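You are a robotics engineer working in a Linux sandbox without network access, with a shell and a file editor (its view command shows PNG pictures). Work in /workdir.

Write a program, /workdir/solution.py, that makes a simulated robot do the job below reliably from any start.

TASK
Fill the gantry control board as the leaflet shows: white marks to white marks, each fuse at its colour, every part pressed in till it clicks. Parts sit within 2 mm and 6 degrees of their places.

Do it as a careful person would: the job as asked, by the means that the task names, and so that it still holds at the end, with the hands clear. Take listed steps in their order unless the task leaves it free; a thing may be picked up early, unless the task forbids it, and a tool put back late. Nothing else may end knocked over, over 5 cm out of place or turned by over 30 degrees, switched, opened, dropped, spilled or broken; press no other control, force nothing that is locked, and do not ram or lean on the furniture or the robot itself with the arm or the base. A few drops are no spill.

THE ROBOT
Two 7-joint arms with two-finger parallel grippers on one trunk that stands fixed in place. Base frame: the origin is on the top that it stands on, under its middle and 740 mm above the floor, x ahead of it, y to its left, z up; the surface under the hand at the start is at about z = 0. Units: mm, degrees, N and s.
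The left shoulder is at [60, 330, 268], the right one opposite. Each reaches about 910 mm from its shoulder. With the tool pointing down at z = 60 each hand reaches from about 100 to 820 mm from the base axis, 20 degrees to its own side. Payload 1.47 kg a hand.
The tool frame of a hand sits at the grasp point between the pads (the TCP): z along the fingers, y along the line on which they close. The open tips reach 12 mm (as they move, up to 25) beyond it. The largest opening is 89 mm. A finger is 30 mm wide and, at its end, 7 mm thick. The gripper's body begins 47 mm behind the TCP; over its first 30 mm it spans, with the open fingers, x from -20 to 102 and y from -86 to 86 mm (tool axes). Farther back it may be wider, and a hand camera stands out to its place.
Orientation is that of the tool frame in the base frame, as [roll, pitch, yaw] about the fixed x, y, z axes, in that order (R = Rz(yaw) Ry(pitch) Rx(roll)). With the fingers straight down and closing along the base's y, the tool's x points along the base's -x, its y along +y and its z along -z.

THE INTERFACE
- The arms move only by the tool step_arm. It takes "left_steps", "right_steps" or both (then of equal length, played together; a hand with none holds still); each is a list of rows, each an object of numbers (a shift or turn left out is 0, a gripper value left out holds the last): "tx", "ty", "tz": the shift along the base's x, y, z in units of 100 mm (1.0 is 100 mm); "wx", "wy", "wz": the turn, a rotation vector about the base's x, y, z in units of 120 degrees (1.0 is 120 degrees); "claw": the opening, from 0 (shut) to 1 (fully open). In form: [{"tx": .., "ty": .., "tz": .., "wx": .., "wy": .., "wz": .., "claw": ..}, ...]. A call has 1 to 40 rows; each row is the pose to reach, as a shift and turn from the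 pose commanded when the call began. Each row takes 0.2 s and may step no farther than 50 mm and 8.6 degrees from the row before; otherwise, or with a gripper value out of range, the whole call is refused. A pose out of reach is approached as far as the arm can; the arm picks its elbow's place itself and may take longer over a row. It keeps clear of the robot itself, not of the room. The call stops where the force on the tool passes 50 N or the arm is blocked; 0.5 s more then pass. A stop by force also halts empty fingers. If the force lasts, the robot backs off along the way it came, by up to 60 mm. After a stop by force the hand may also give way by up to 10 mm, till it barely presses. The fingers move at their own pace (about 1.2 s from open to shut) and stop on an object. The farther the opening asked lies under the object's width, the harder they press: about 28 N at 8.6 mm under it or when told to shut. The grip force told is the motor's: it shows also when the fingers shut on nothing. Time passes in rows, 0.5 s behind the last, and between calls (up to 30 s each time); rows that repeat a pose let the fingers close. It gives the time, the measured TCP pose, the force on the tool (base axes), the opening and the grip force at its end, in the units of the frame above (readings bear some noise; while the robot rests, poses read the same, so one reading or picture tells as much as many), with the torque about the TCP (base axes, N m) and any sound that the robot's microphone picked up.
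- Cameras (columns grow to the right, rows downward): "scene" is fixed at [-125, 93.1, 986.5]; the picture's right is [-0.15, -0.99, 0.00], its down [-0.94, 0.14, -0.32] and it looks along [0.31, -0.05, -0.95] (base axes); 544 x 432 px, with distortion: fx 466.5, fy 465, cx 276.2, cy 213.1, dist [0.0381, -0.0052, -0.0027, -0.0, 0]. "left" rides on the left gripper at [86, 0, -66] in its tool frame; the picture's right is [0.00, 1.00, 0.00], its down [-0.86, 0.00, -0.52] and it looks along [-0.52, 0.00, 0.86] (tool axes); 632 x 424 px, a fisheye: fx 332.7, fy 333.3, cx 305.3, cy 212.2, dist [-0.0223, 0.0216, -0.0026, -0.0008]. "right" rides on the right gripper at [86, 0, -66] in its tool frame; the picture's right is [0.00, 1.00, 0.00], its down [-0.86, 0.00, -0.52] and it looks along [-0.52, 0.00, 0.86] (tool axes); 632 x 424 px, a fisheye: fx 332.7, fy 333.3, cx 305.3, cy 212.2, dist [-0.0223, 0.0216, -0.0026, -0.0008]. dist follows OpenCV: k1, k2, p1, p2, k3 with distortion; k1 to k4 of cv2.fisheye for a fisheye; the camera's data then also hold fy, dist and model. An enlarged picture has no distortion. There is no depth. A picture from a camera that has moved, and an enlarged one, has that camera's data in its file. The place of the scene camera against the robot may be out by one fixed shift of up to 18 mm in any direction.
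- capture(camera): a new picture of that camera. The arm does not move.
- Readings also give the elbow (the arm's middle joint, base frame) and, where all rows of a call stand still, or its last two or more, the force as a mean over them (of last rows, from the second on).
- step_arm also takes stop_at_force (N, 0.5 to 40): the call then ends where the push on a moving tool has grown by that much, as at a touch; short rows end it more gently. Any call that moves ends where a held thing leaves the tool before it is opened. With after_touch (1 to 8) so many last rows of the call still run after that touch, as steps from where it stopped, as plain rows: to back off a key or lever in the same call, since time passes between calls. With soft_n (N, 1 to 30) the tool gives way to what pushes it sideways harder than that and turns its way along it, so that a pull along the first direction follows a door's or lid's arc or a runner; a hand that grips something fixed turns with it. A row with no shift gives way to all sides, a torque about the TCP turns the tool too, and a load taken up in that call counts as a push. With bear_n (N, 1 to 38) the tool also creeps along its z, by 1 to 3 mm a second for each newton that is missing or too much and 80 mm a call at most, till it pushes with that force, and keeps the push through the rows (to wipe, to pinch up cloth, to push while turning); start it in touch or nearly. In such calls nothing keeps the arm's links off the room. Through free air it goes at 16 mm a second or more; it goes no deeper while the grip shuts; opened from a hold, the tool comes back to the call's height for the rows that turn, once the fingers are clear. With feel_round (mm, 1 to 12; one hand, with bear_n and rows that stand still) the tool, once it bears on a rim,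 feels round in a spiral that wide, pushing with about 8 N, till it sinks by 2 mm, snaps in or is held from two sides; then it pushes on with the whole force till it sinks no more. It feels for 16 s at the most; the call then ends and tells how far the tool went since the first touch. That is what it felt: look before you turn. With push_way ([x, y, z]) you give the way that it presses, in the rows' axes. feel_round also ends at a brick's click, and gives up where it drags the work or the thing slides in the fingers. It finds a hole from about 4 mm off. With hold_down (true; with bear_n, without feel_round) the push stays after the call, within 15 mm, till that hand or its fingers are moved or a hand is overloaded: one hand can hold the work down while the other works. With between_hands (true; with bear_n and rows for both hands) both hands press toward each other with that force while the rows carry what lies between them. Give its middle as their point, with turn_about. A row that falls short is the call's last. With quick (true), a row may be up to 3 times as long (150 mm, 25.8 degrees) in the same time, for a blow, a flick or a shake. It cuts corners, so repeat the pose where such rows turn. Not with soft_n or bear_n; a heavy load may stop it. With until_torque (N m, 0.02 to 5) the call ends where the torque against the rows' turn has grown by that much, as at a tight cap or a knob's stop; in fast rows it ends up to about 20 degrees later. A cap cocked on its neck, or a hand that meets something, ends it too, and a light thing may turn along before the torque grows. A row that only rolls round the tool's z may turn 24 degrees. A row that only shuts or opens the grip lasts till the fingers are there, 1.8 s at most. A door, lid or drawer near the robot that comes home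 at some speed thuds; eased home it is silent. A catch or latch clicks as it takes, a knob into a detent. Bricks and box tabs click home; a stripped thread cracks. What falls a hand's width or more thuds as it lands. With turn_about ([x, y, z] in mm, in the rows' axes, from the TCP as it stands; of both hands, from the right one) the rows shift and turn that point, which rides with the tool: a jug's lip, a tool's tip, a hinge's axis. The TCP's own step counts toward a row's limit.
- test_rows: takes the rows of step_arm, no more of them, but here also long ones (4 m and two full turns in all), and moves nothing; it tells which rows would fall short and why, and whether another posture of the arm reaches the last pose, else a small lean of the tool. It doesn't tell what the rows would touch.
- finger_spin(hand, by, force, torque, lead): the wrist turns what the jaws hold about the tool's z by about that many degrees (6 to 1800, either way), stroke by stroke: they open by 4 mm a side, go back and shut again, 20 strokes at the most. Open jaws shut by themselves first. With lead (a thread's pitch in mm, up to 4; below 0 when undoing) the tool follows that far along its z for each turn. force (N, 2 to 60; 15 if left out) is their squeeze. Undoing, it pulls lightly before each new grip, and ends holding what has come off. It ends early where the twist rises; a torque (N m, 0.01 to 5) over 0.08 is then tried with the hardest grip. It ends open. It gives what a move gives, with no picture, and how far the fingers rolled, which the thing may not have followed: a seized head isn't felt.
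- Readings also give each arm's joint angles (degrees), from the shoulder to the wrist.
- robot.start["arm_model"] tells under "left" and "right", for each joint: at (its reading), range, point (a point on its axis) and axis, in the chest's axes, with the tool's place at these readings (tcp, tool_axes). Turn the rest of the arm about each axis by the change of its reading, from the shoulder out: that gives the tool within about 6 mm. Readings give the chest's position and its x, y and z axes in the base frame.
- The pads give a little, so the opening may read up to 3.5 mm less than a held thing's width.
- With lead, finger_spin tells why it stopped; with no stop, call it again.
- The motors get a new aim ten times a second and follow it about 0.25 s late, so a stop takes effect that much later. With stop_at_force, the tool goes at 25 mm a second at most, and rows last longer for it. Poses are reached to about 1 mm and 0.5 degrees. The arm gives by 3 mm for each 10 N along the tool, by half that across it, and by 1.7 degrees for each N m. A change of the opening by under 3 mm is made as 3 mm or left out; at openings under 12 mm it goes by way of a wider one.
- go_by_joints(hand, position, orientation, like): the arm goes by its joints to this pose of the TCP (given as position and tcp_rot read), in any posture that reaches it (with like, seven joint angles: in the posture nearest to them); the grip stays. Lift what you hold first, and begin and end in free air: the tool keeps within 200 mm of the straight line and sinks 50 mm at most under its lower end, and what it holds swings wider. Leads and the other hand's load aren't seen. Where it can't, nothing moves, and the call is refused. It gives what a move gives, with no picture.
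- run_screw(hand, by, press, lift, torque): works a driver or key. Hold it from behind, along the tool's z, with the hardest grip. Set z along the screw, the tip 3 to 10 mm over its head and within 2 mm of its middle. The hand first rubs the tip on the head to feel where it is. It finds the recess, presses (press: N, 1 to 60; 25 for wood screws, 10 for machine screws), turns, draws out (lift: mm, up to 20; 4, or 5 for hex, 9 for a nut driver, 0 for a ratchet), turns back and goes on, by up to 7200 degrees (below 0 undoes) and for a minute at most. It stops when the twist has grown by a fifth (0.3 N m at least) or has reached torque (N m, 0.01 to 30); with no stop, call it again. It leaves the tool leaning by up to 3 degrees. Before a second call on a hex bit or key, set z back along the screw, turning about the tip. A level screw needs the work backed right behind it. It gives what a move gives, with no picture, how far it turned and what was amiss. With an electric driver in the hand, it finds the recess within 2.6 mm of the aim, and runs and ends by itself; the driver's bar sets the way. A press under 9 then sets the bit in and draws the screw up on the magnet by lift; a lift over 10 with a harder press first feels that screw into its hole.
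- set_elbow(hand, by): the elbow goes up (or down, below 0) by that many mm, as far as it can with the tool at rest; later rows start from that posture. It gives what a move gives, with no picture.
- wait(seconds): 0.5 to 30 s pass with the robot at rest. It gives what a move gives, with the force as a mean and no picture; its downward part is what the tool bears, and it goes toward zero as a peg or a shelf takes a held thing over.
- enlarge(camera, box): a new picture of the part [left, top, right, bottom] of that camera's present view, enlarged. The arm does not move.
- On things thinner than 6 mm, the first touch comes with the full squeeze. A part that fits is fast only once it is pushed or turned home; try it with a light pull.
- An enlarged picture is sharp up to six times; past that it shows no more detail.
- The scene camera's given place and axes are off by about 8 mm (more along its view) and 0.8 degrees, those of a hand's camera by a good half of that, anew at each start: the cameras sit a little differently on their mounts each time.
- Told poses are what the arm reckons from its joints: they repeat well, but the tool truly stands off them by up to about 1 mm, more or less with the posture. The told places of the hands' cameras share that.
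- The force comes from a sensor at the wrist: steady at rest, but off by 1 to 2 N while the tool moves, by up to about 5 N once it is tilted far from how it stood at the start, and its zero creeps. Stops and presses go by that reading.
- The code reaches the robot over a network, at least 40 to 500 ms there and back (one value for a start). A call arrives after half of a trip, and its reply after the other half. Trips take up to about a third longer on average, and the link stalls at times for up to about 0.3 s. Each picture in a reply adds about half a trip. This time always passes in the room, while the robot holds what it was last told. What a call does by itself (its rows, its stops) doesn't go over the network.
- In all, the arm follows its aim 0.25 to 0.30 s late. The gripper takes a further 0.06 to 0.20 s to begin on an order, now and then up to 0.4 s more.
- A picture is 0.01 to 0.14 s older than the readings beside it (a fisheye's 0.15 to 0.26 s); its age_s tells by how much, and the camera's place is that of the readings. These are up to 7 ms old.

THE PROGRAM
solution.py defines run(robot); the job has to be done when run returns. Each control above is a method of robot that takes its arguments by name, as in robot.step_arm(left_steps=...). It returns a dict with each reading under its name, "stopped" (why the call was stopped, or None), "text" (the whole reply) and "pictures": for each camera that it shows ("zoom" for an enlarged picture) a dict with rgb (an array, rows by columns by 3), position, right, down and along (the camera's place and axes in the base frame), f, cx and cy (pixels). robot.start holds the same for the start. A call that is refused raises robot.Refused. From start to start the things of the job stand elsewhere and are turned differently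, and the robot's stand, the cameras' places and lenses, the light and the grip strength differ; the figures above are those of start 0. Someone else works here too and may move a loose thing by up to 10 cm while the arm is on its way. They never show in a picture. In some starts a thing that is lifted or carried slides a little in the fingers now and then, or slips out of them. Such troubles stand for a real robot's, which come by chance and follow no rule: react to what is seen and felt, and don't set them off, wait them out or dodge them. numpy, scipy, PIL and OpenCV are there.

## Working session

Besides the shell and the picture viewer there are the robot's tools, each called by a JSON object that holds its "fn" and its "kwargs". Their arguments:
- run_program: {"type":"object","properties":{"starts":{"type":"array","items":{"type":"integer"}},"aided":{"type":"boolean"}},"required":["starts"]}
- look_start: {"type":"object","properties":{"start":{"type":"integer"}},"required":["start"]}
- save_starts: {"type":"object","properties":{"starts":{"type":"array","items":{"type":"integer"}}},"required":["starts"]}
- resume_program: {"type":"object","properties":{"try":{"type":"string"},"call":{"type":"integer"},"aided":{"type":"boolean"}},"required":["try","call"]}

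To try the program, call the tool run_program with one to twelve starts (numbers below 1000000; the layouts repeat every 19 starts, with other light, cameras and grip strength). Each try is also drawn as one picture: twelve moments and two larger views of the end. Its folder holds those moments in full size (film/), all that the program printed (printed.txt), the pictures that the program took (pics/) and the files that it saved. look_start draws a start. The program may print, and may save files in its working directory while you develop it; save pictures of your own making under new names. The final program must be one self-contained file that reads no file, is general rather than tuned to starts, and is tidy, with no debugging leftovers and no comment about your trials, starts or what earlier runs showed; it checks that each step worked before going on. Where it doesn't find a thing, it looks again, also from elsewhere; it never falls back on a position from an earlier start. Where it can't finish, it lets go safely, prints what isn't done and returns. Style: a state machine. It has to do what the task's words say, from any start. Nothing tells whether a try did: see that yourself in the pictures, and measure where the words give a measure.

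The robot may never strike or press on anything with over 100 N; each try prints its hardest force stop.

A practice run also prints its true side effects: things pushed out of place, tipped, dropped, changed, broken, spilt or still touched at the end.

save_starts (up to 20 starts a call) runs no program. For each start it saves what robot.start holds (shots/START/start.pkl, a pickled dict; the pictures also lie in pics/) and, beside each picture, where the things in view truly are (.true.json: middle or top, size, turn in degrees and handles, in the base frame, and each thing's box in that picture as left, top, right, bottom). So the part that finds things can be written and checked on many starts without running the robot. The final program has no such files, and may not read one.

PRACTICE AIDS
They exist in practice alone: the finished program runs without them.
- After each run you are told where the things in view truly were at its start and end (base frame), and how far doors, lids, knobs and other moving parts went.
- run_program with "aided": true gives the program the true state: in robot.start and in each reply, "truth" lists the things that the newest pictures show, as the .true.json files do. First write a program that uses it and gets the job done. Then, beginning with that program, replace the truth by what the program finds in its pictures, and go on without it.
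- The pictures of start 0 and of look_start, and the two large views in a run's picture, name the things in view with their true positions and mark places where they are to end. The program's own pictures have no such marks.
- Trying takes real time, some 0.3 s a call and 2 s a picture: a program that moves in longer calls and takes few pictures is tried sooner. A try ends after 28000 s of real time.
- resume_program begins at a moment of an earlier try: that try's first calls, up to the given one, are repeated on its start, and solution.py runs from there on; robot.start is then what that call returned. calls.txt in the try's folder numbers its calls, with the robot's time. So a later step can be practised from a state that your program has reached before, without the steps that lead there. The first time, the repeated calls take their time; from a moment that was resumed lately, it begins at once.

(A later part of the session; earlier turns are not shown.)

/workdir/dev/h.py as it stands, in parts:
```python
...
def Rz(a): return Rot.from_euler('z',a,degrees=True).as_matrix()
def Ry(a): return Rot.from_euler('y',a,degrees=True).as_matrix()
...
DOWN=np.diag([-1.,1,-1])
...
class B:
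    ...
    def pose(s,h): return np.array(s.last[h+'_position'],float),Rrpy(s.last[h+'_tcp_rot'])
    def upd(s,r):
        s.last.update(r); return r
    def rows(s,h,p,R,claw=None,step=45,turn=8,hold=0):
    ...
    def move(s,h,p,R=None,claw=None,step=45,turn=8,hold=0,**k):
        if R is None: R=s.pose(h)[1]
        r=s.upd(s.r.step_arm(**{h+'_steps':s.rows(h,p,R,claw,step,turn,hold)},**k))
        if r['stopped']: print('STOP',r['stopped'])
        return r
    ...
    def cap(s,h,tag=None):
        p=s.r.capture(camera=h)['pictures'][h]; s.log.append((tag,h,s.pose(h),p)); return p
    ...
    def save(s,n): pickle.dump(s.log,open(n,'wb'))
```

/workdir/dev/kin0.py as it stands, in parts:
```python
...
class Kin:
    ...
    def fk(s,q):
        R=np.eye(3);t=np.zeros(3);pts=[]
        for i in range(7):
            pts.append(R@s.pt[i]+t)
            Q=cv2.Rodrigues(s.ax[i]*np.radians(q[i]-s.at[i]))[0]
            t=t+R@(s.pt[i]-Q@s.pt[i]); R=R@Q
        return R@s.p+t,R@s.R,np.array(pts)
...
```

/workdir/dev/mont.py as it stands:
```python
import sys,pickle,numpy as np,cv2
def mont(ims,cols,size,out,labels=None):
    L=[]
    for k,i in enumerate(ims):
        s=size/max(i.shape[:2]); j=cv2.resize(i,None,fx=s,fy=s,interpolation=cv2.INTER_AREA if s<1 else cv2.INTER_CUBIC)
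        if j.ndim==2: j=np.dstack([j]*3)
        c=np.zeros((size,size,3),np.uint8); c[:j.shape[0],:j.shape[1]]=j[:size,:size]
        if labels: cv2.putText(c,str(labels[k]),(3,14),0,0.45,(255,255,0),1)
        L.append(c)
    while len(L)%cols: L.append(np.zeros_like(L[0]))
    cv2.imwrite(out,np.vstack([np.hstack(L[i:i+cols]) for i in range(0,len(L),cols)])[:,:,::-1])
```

View /workdir/viz/a.png

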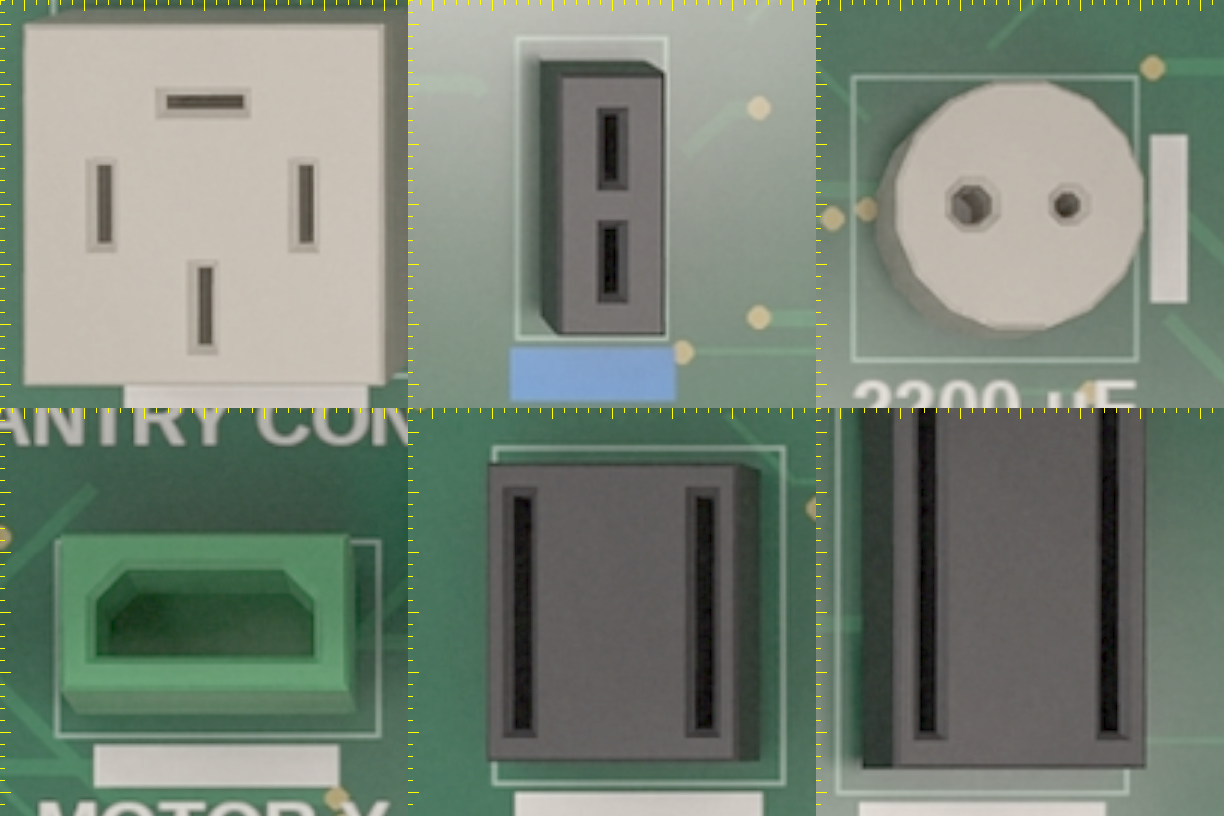

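View /workdir/viz/b.png

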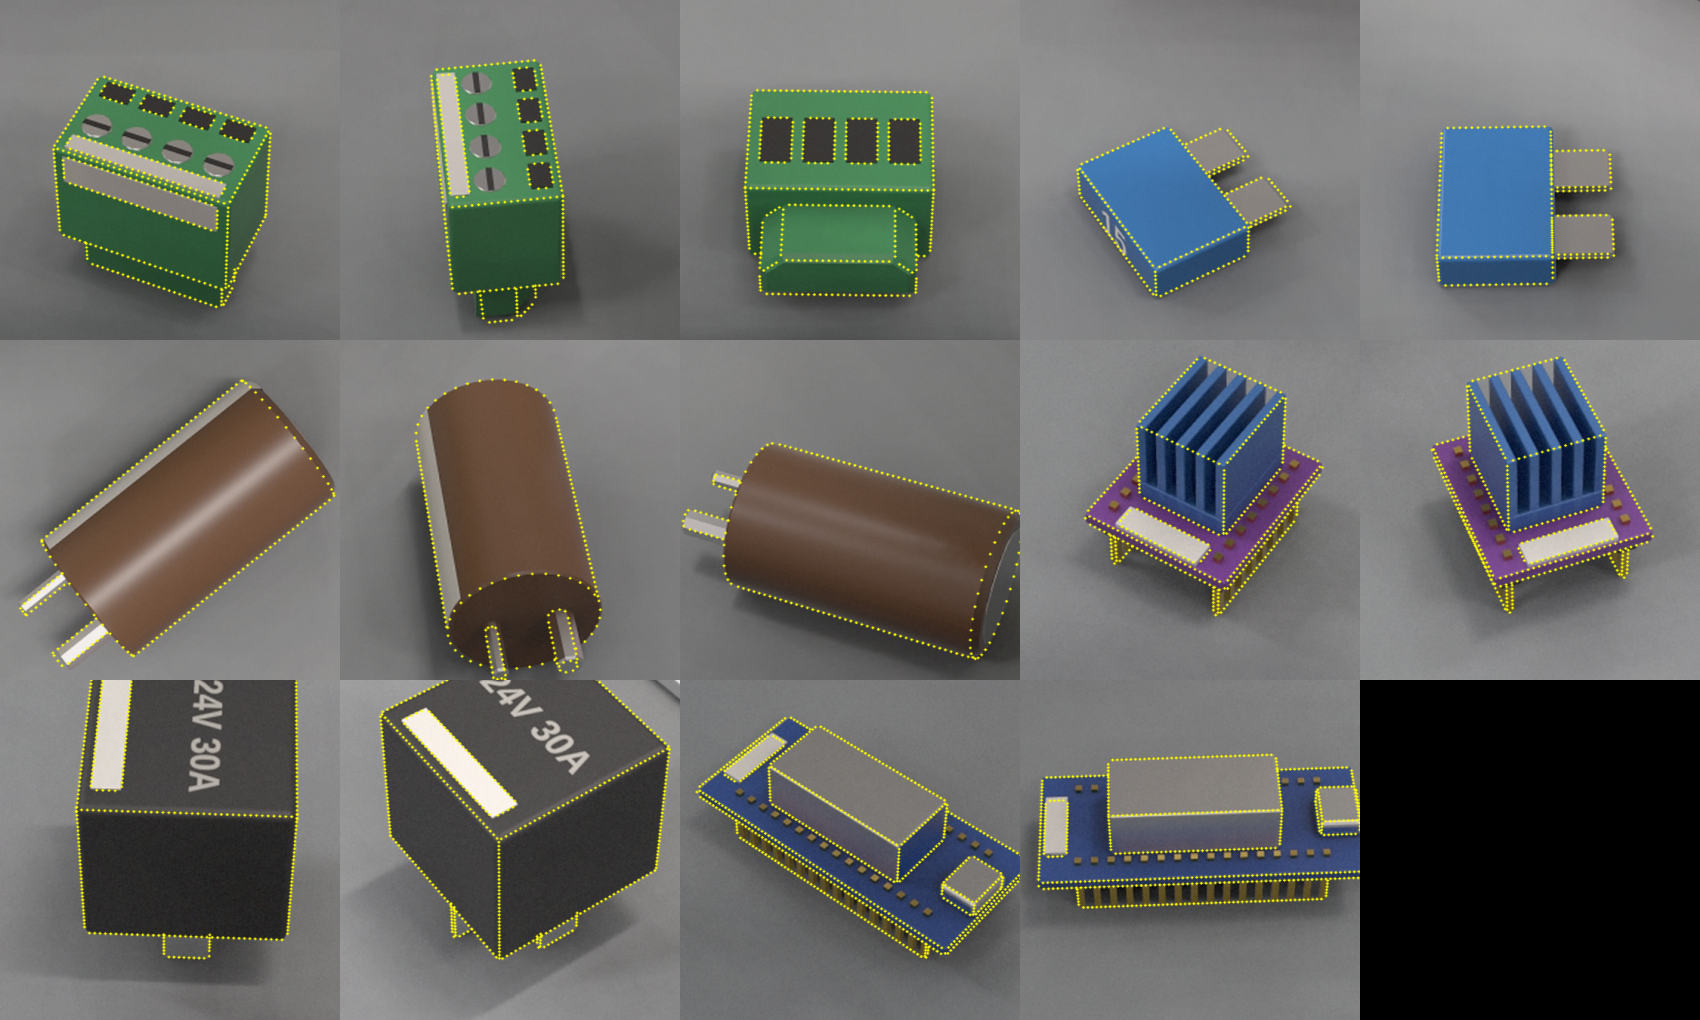

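```bash
cd /workdir; cat > solution.py <<'E'
import sys,os,time; sys.path.insert(0,'/workdir/dev')
from h import *
from kin0 import Kin
np.set_printoptions(suppress=True,precision=1,linewidth=150)
def run(robot):
    b=B(robot); t0=time.time()
    K={h:Kin(robot.start,h) for h in ('left','right')}
    def gq(h,q):
        p,R,_=K[h].fk(np.array(q,float))
        b.upd(robot.go_by_joints(hand=h,position=list(map(float,p)),orientation=list(Rot.from_matrix(R).as_euler('xyz',degrees=True)),like=list(map(float,q))))
        print(h,b.last[h+'_joint angles'],b.last[h+'_position'],b.last['time'])
    gq('left',[-20,-30,0,130,0,80,120]); gq('right',[70,-20,0,120,0,80,-120])
    b.move('right',*b.pose('right'),claw=.4,hold=6);b.move('left',*b.pose('left'),claw=.4,hold=6)
    def test(h,p,R):
        t=time.time(); r=robot.test_rows(**{h+'_steps':b.rows(h,np.array(p)+[0,0,120],R,step=1e4,turn=1e4)+b.rows(h,p,R,step=1e4,turn=1e4)})
        print(h,p,{k:v for k,v in r.items() if k not in('text','pictures','truth','stopped')},r['text'],round(time.time()-t,1))
    test('right',[113,258,40],Rz(0)@DOWN)
    test('right',[79,232,30],Rz(0)@DOWN)
    test('right',[84,-26,30],Rz(180)@DOWN)
    test('left',[54,448,35],Rz(-90)@DOWN)
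    test('left',[144,394,35],Rz(-140)@DOWN)
    test('left',[180,330,30],Rz(180)@DOWN)
    gq('right',[40,-10,0,110,0,80,0])
    for X in ([0,0,100],[60,330,200]):
        a=np.array(X)-[400,0,330]; R=Rz(np.degrees(np.arctan2(a[1],a[0])))@DOWN@Ry(-35)
        if X[1]>0: R=Rz(-220)@DOWN@Ry(-35)
        b.move('right',[300,0,330],R,hold=2); b.cap('right'); print(b.last['right_joint angles'])
    robot.enlarge(camera='scene',box=[0,130,544,432])
    b.save('log.pkl')
E
```

```text
(no output)
```

{"fn": "run_program", "kwargs": {"starts": [11]}}

```text
start 11: the program ran to its end; ended at 26 s after 16 calls; force stops 0; side effects: none; picture: runs/008_start11/film.png
truly, at the start (base frame, mm): purple stepper driver middle [354.0, 202.0, 12.0], turned -26.0 degrees; green terminal block middle [474.0, -51.0, 12.0], turned -173.0 degrees; purple stepper driver middle [503.0, 283.0, 12.0], turned -67.0 degrees; green terminal block middle [491.0, -273.0, 12.0], turned 93.0 degrees; purple stepper driver middle [247.0, -29.0, 12.0], turned -146.0 degrees; green terminal block middle [396.0, -304.0, 12.0], turned 160.0 degrees; red fuse middle [480.0, -141.0, 3.0], turned -176.0 degrees; blue fuse middle [545.0, -214.0, 3.0], turned 23.0 degrees; yellow fuse middle [375.0, -194.0, 19.0], turned -88.0 degrees; black relay middle [179.0, 64.0, 18.0], turned 93.0 degrees; black relay middle [113.0, 258.0, 18.0], turned -75.0 degrees; blue processor module middle [223.0, 299.0, 10.0], turned 61.0 degrees; brown capacitor middle [233.0, 1.0, 9.0], turned 60.0 degrees; white puzzle piece middle [430.0, -368.0, 16.0], turned 96.0 degrees; pink parts holder middle [399.0, -185.0, 8.0], turned -88.0 degrees; pink puzzle piece middle [390.0, -475.0, 16.0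], turned 176.0 degrees
truly, at the end (base frame, mm): purple stepper driver middle [354.0, 202.0, 12.0], turned -26.0 degrees; green terminal block middle [474.0, -51.0, 12.0], turned -173.0 degrees; purple stepper driver middle [503.0, 283.0, 12.0], turned -67.0 degrees; green terminal block middle [491.0, -273.0, 12.0], turned 93.0 degrees; purple stepper driver middle [247.0, -29.0, 12.0], turned -146.0 degrees; green terminal block middle [396.0, -304.0, 12.0], turned 160.0 degrees; red fuse middle [480.0, -141.0, 3.0], turned -176.0 degrees; blue fuse middle [545.0, -214.0, 3.0], turned 23.0 degrees; yellow fuse middle [375.0, -194.0, 19.0], turned -88.0 degrees; black relay middle [179.0, 64.0, 18.0], turned 93.0 degrees; black relay middle [113.0, 258.0, 18.0], turned -75.0 degrees; blue processor module middle [223.0, 299.0, 10.0], turned 61.0 degrees; brown capacitor middle [233.0, 1.0, 9.0], turned 60.0 degrees; dark output flange middle [352.0, 550.0, 26.0], turned -80.0 degrees; teal lobed disc middle [246.0, 496.0, 5.0], turned -58.0 degrees; bronze bush middle [169.0, 452.0, 5.0], turned -90.0 degrees
aches the last pose from here) 0.6
right [79, 232, 30] {'right hand would fall short': 'row 1, 2 (row 1: the arm would meet the other arm; short by 135.0 mm and 4.0 degrees; no clear posture reaches the last pose from here)'} right hand would fall short: row 1, 2 (row 1: the arm would meet the other arm; short by 135.0 mm and 4.0 degrees; no clear posture reaches the last pose from here) 0.5
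right [84, -26, 30] {'right hand would fall short': 'row 1, 2 (row 1: joint 1, 7 at its end (1 is at the shoulder); short by 54.0 mm and 44.0 degrees; another posture of the arm reaches the last pose)'} right hand would fall short: row 1, 2 (row 1: joint 1, 7 at its end (1 is at the shoulder); short by 54.0 mm and 44.0 degrees; another posture of the arm reaches the last pose) 0.6
left [54, 448, 35] {'left hand would fall short': "row 1, 2 (row 1: the arm would meet the robot's body; short by 68.0 mm and 9.0 degrees; no clear posture reaches the last pose from here; it does with the tool turned by [0.0, -15.0, 0.0] degrees about the base axes)"} left hand would fall short: row 1, 2 (row 1: the arm would meet the robot's body; short by 68.0 mm and 9.0 degrees; no clear posture reaches the last pose from here; it does with the tool turned by [0.0, -15.0, 0.0] degrees about the base axes) 0.4
left [144, 394, 35] {'left hand would fall short': "row 1, 2 (row 1: the arm would meet the robot's body; short by 23.0 mm and 8.0 degrees; no clear posture reaches the last pose from here; it does with the tool turned by [-10.0, 11.0, 0.0] degrees about the base axes)"} left hand would fall short: row 1, 2 (row 1: the arm would meet the robot's body; short by 23.0 mm and 8.0 degrees; no clear posture reaches the last pose from here; it does with the tool turned by [-10.0, 11.0, 0.0] degrees about the base axes) 0.5
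left [180, 330, 30] {'left hand would fall short': "row 1, 2 (row 1: the arm would meet the robot's body; short by 5.0 mm and 3.0 degrees; no clear posture reaches the last pose from here; it does with the tool turned by [-11.0, 11.0, 0.0] degrees about the base axes)"} left hand would fall short: row 1, 2 (row 1: the arm would meet the robot's body; short by 5.0 mm and 3.0 degrees; no clear posture reaches the last pose from here; it does with the tool turned by [-11.0, 11.0, 0.0] degrees about the base axes) 0.7
right [38.8, -9.9, 1.0, 109.9, 0.2, 80.1, 0.2] [388.0, -55.2, 335.8] 19.9
[38.0, 6.5, 2.0, 94.3, 22.4, 106.0, 40.7]
[34.5, -10.7, 0.4, 116.5, 33.9, 85.6, 68.6]
```

```bash
cd /workdir; python3 - <<'E'
import sys,glob; sys.path.insert(0,'dev')
from mont import *
f=sorted(glob.glob('runs/008_start11/pics/*.png'))[3:]
mont([cv2.imread(x)[::-1,::-1,::-1] if 'right' in x else cv2.imread(x)[:,:,::-1] for x in f],3,600,'viz/a.png')
im=cv2.imread('viz/a.png'); cv2.imwrite('viz/a.png',im[:420])
E
```

```text
(no output)
```

View /workdir/viz/a.png

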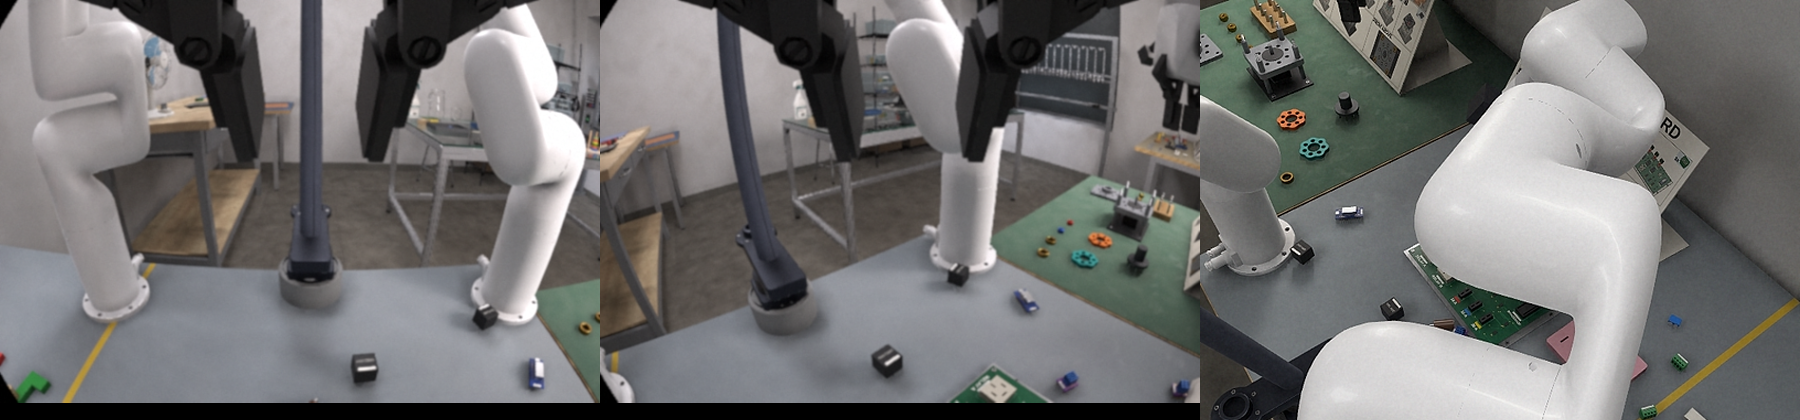

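```bash
cd /workdir; cat > solution.py <<'E'
import sys,os,time; sys.path.insert(0,'/workdir/dev')
from h import *
from kin0 import Kin
np.set_printoptions(suppress=True,precision=2,linewidth=150)
def run(robot):
    b=B(robot); t0=time.time()
    K={h:Kin(robot.start,h) for h in ('left','right')}
    def gq(h,q):
        p,R,_=K[h].fk(np.array(q,float))
        b.upd(robot.go_by_joints(hand=h,position=list(map(float,p)),orientation=list(Rot.from_matrix(R).as_euler('xyz',degrees=True)),like=list(map(float,q))))
        return p,R
    gq('left',[-20,-30,0,130,0,80,120]); p,R=gq('right',[55,10,0,130,0,40,-100])
    print('gj',b.pose('right')[0]-p,b.last['right_position'])
    for k in range(3):
        b.upd(robot.wait(seconds=.5)); print(' w',b.pose('right')[0]-p)
    for d in ([0,0,-10],[0,0,-10],[.3,0,0],[.3,0,0],[.3,0,0],[0,.3,0],[0,-.6,0],[1,0,0],[-1,0,0],[0,0,-2],[0,0,-2],[0,0,-2],[0,0,6],[0,0,-6],[0,0,0],[0,0,0],[3,3,0],[0,0,30],[0,0,-30]):
        r=dict(tx=d[0]/100,ty=d[1]/100,tz=d[2]/100); p=p+d
        b.upd(robot.step_arm(right_steps=[r])); e=b.pose('right')[0]-p
        b.upd(robot.wait(seconds=.5)); print(d,e,b.pose('right')[0]-p,Rot.from_matrix(b.pose('right')[1]@R.T).as_rotvec(degrees=True))
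    print(b.last['text'][-500:])
E
```

```text
(no output)
```

{"fn": "run_program", "kwargs": {"starts": [11], "aided": true}}

```text
start 11: the program ran to its end; ended at 54 s after 43 calls; force stops 0; side effects: none; picture: runs/009_start11/film.png
truly, at the start (base frame, mm): purple stepper driver middle [354.0, 202.0, 12.0], turned -26.0 degrees; green terminal block middle [474.0, -51.0, 12.0], turned -173.0 degrees; purple stepper driver middle [503.0, 283.0, 12.0], turned -67.0 degrees; green terminal block middle [491.0, -273.0, 12.0], turned 93.0 degrees; purple stepper driver middle [247.0, -29.0, 12.0], turned -146.0 degrees; green terminal block middle [396.0, -304.0, 12.0], turned 160.0 degrees; red fuse middle [480.0, -141.0, 3.0], turned -176.0 degrees; blue fuse middle [545.0, -214.0, 3.0], turned 23.0 degrees; yellow fuse middle [375.0, -194.0, 19.0], turned -88.0 degrees; black relay middle [179.0, 64.0, 18.0], turned 93.0 degrees; black relay middle [113.0, 258.0, 18.0], turned -75.0 degrees; blue processor module middle [223.0, 299.0, 10.0], turned 61.0 degrees; brown capacitor middle [233.0, 1.0, 9.0], turned 60.0 degrees; white puzzle piece middle [430.0, -368.0, 16.0], turned 96.0 degrees; pink parts holder middle [399.0, -185.0, 8.0], turned -88.0 degrees; pink puzzle piece middle [390.0, -475.0, 16.0], turned 176.0 degrees
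truly, at the end (base frame, mm): purple stepper driver middle [354.0, 202.0, 12.0], turned -26.0 degrees; green terminal block middle [474.0, -51.0, 12.0], turned -173.0 degrees; purple stepper driver middle [503.0, 283.0, 12.0], turned -67.0 degrees; green terminal block middle [491.0, -273.0, 12.0], turned 93.0 degrees; purple stepper driver middle [247.0, -29.0, 12.0], turned -146.0 degrees; green terminal block middle [396.0, -304.0, 12.0], turned 160.0 degrees; red fuse middle [480.0, -141.0, 3.0], turned -176.0 degrees; blue fuse middle [545.0, -214.0, 3.0], turned 23.0 degrees; yellow fuse middle [375.0, -194.0, 19.0], turned -88.0 degrees; black relay middle [179.0, 64.0, 18.0], turned 93.0 degrees; black relay middle [113.0, 258.0, 18.0], turned -75.0 degrees; blue processor module middle [223.0, 299.0, 10.0], turned 61.0 degrees; brown capacitor middle [233.0, 1.0, 9.0], turned 60.0 degrees; pink parts holder middle [399.0, -185.0, 8.0], turned -88.0 degrees; control board leaflet middle [605.0, 183.0, 133.0], turned -96.0 degrees; dark output flange middle [352.0, 550.0, 26.0], turned -80.0 degrees
gj [ 0.    0.07 -0.11] [322.7, 45.5, 88.1]
 w [ 0.1   0.07 -0.01]
 w [ 0.1   0.07 -0.01]
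 w [ 0.1   0.07 -0.01]
[0, 0, -10] [-0.3  -0.33 -0.21] [-0.2  -0.33  0.09] [-0.23 -0.    0.2 ]
[0, 0, -10] [ 0.2   0.37 -0.11] [0.2  0.37 0.19] [-0.23 -0.    0.2 ]
[0.3, 0, 0] [-0.1   0.37  0.19] [-0.1   0.37  0.19] [-0.23 -0.    0.2 ]
[0.3, 0, 0] [ 0.3  -0.53  0.29] [ 0.3  -0.43  0.29] [-0.23 -0.    0.2 ]
[0.3, 0, 0] [ 0.   -0.43  0.29] [ 0.   -0.43  0.29] [-0.23 -0.    0.2 ]
[0, 0.3, 0] [0.5  0.27 0.19] [ 0.4   0.17 -0.01] [-0.23 -0.    0.2 ]
[0, -0.6, 0] [-0.1  -0.23 -0.01] [-0.1  -0.13  0.09] [-0.23 -0.    0.2 ]
[1, 0, 0] [0.4  0.07 0.19] [ 0.2   0.07 -0.01] [-0.23 -0.    0.2 ]
[-1, 0, 0] [-0.2  -0.03 -0.11] [ 0.1  -0.03 -0.01] [-0.23 -0.    0.2 ]
[0, 0, -2] [-0.4  -0.43 -0.01] [-0.4  -0.33  0.09] [-0.23 -0.    0.2 ]
[0, 0, -2] [-0.1  -0.03 -0.01] [-0.1  -0.03 -0.01] [-0.23 -0.    0.2 ]
[0, 0, -2] [-0.1  -0.03 -0.01] [-0.2  -0.03 -0.01] [-0.23 -0.    0.2 ]
[0, 0, 6] [0.1  0.17 0.39] [-0.1  -0.13  0.09] [-0.23 -0.    0.2 ]
[0, 0, -6] [0.1  0.37 0.39] [0.   0.37 0.39] [-0.23 -0.    0.2 ]
[0, 0, 0] [0.   0.27 0.39] [0.   0.37 0.39] [-0.23 -0.    0.2 ]
[0, 0, 0] [0.   0.27 0.39] [0.   0.27 0.39] [-0.23 -0.    0.2 ]
[3, 3, 0] [ 0.   -0.53  0.29] [0.5  0.17 0.19] [-0.23 -0.    0.2 ]
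[0, 0, 30] [-0.1  -0.33  0.19] [0.2  0.07 0.19] [-0.23 -0.    0.2 ]
[0, 0, -30] [0.6  0.37 0.49] [ 0.   -0.23  0.09] [-0.23 -0.    0.2 ]
 -30.1, 0.4, 130.1, 0.1, 79.9, 119.6]
left_elbow: [-35.0, 293.9, 547.8]
right_position: [326.6, 47.9, 62.3]
right_tcp_rot: [-179.8, 0.1, 155.2]
right_ft_force: [-0.2, 0.0, -0.1]
right_mean force: [-0.16, 0.0, -0.07]
right_wrist_torque: [0.0, -0.03, 0.0]
right_gripper_width: 88.8
right_grip_force: 0.0
right_joint angles: [51.4, 14.0, 3.4, 129.7, -1.6, 36.5, -99.2]
right_elbow: [133.8, -233.1, 540.1]
chest position: [-0.1, 0.2, 268.0]
chest axes: [[1.0, 0.0, 0.0], [0.0, 1.0, 0.0], [0.0, 0.0, 1.0]]
```

```bash
cd /workdir; head -24 runs/009_start11/printed.txt
```

```text
gj [ 0.    0.07 -0.11] [322.7, 45.5, 88.1]
 w [ 0.1   0.07 -0.01]
 w [ 0.1   0.07 -0.01]
 w [ 0.1   0.07 -0.01]
[0, 0, -10] [-0.3  -0.33 -0.21] [-0.2  -0.33  0.09] [-0.23 -0.    0.2 ]
[0, 0, -10] [ 0.2   0.37 -0.11] [0.2  0.37 0.19] [-0.23 -0.    0.2 ]
[0.3, 0, 0] [-0.1   0.37  0.19] [-0.1   0.37  0.19] [-0.23 -0.    0.2 ]
[0.3, 0, 0] [ 0.3  -0.53  0.29] [ 0.3  -0.43  0.29] [-0.23 -0.    0.2 ]
[0.3, 0, 0] [ 0.   -0.43  0.29] [ 0.   -0.43  0.29] [-0.23 -0.    0.2 ]
[0, 0.3, 0] [0.5  0.27 0.19] [ 0.4   0.17 -0.01] [-0.23 -0.    0.2 ]
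[0, -0.6, 0] [-0.1  -0.23 -0.01] [-0.1  -0.13  0.09] [-0.23 -0.    0.2 ]
[1, 0, 0] [0.4  0.07 0.19] [ 0.2   0.07 -0.01] [-0.23 -0.    0.2 ]
[-1, 0, 0] [-0.2  -0.03 -0.11] [ 0.1  -0.03 -0.01] [-0.23 -0.    0.2 ]
[0, 0, -2] [-0.4  -0.43 -0.01] [-0.4  -0.33  0.09] [-0.23 -0.    0.2 ]
[0, 0, -2] [-0.1  -0.03 -0.01] [-0.1  -0.03 -0.01] [-0.23 -0.    0.2 ]
[0, 0, -2] [-0.1  -0.03 -0.01] [-0.2  -0.03 -0.01] [-0.23 -0.    0.2 ]
[0, 0, 6] [0.1  0.17 0.39] [-0.1  -0.13  0.09] [-0.23 -0.    0.2 ]
[0, 0, -6] [0.1  0.37 0.39] [0.   0.37 0.39] [-0.23 -0.    0.2 ]
[0, 0, 0] [0.   0.27 0.39] [0.   0.37 0.39] [-0.23 -0.    0.2 ]
[0, 0, 0] [0.   0.27 0.39] [0.   0.27 0.39] [-0.23 -0.    0.2 ]
[3, 3, 0] [ 0.   -0.53  0.29] [0.5  0.17 0.19] [-0.23 -0.    0.2 ]
[0, 0, 30] [-0.1  -0.33  0.19] [0.2  0.07 0.19] [-0.23 -0.    0.2 ]
[0, 0, -30] [0.6  0.37 0.49] [ 0.   -0.23  0.09] [-0.23 -0.    0.2 ]
 -30.1, 0.4, 130.1, 0.1, 79.9, 119.6]
```

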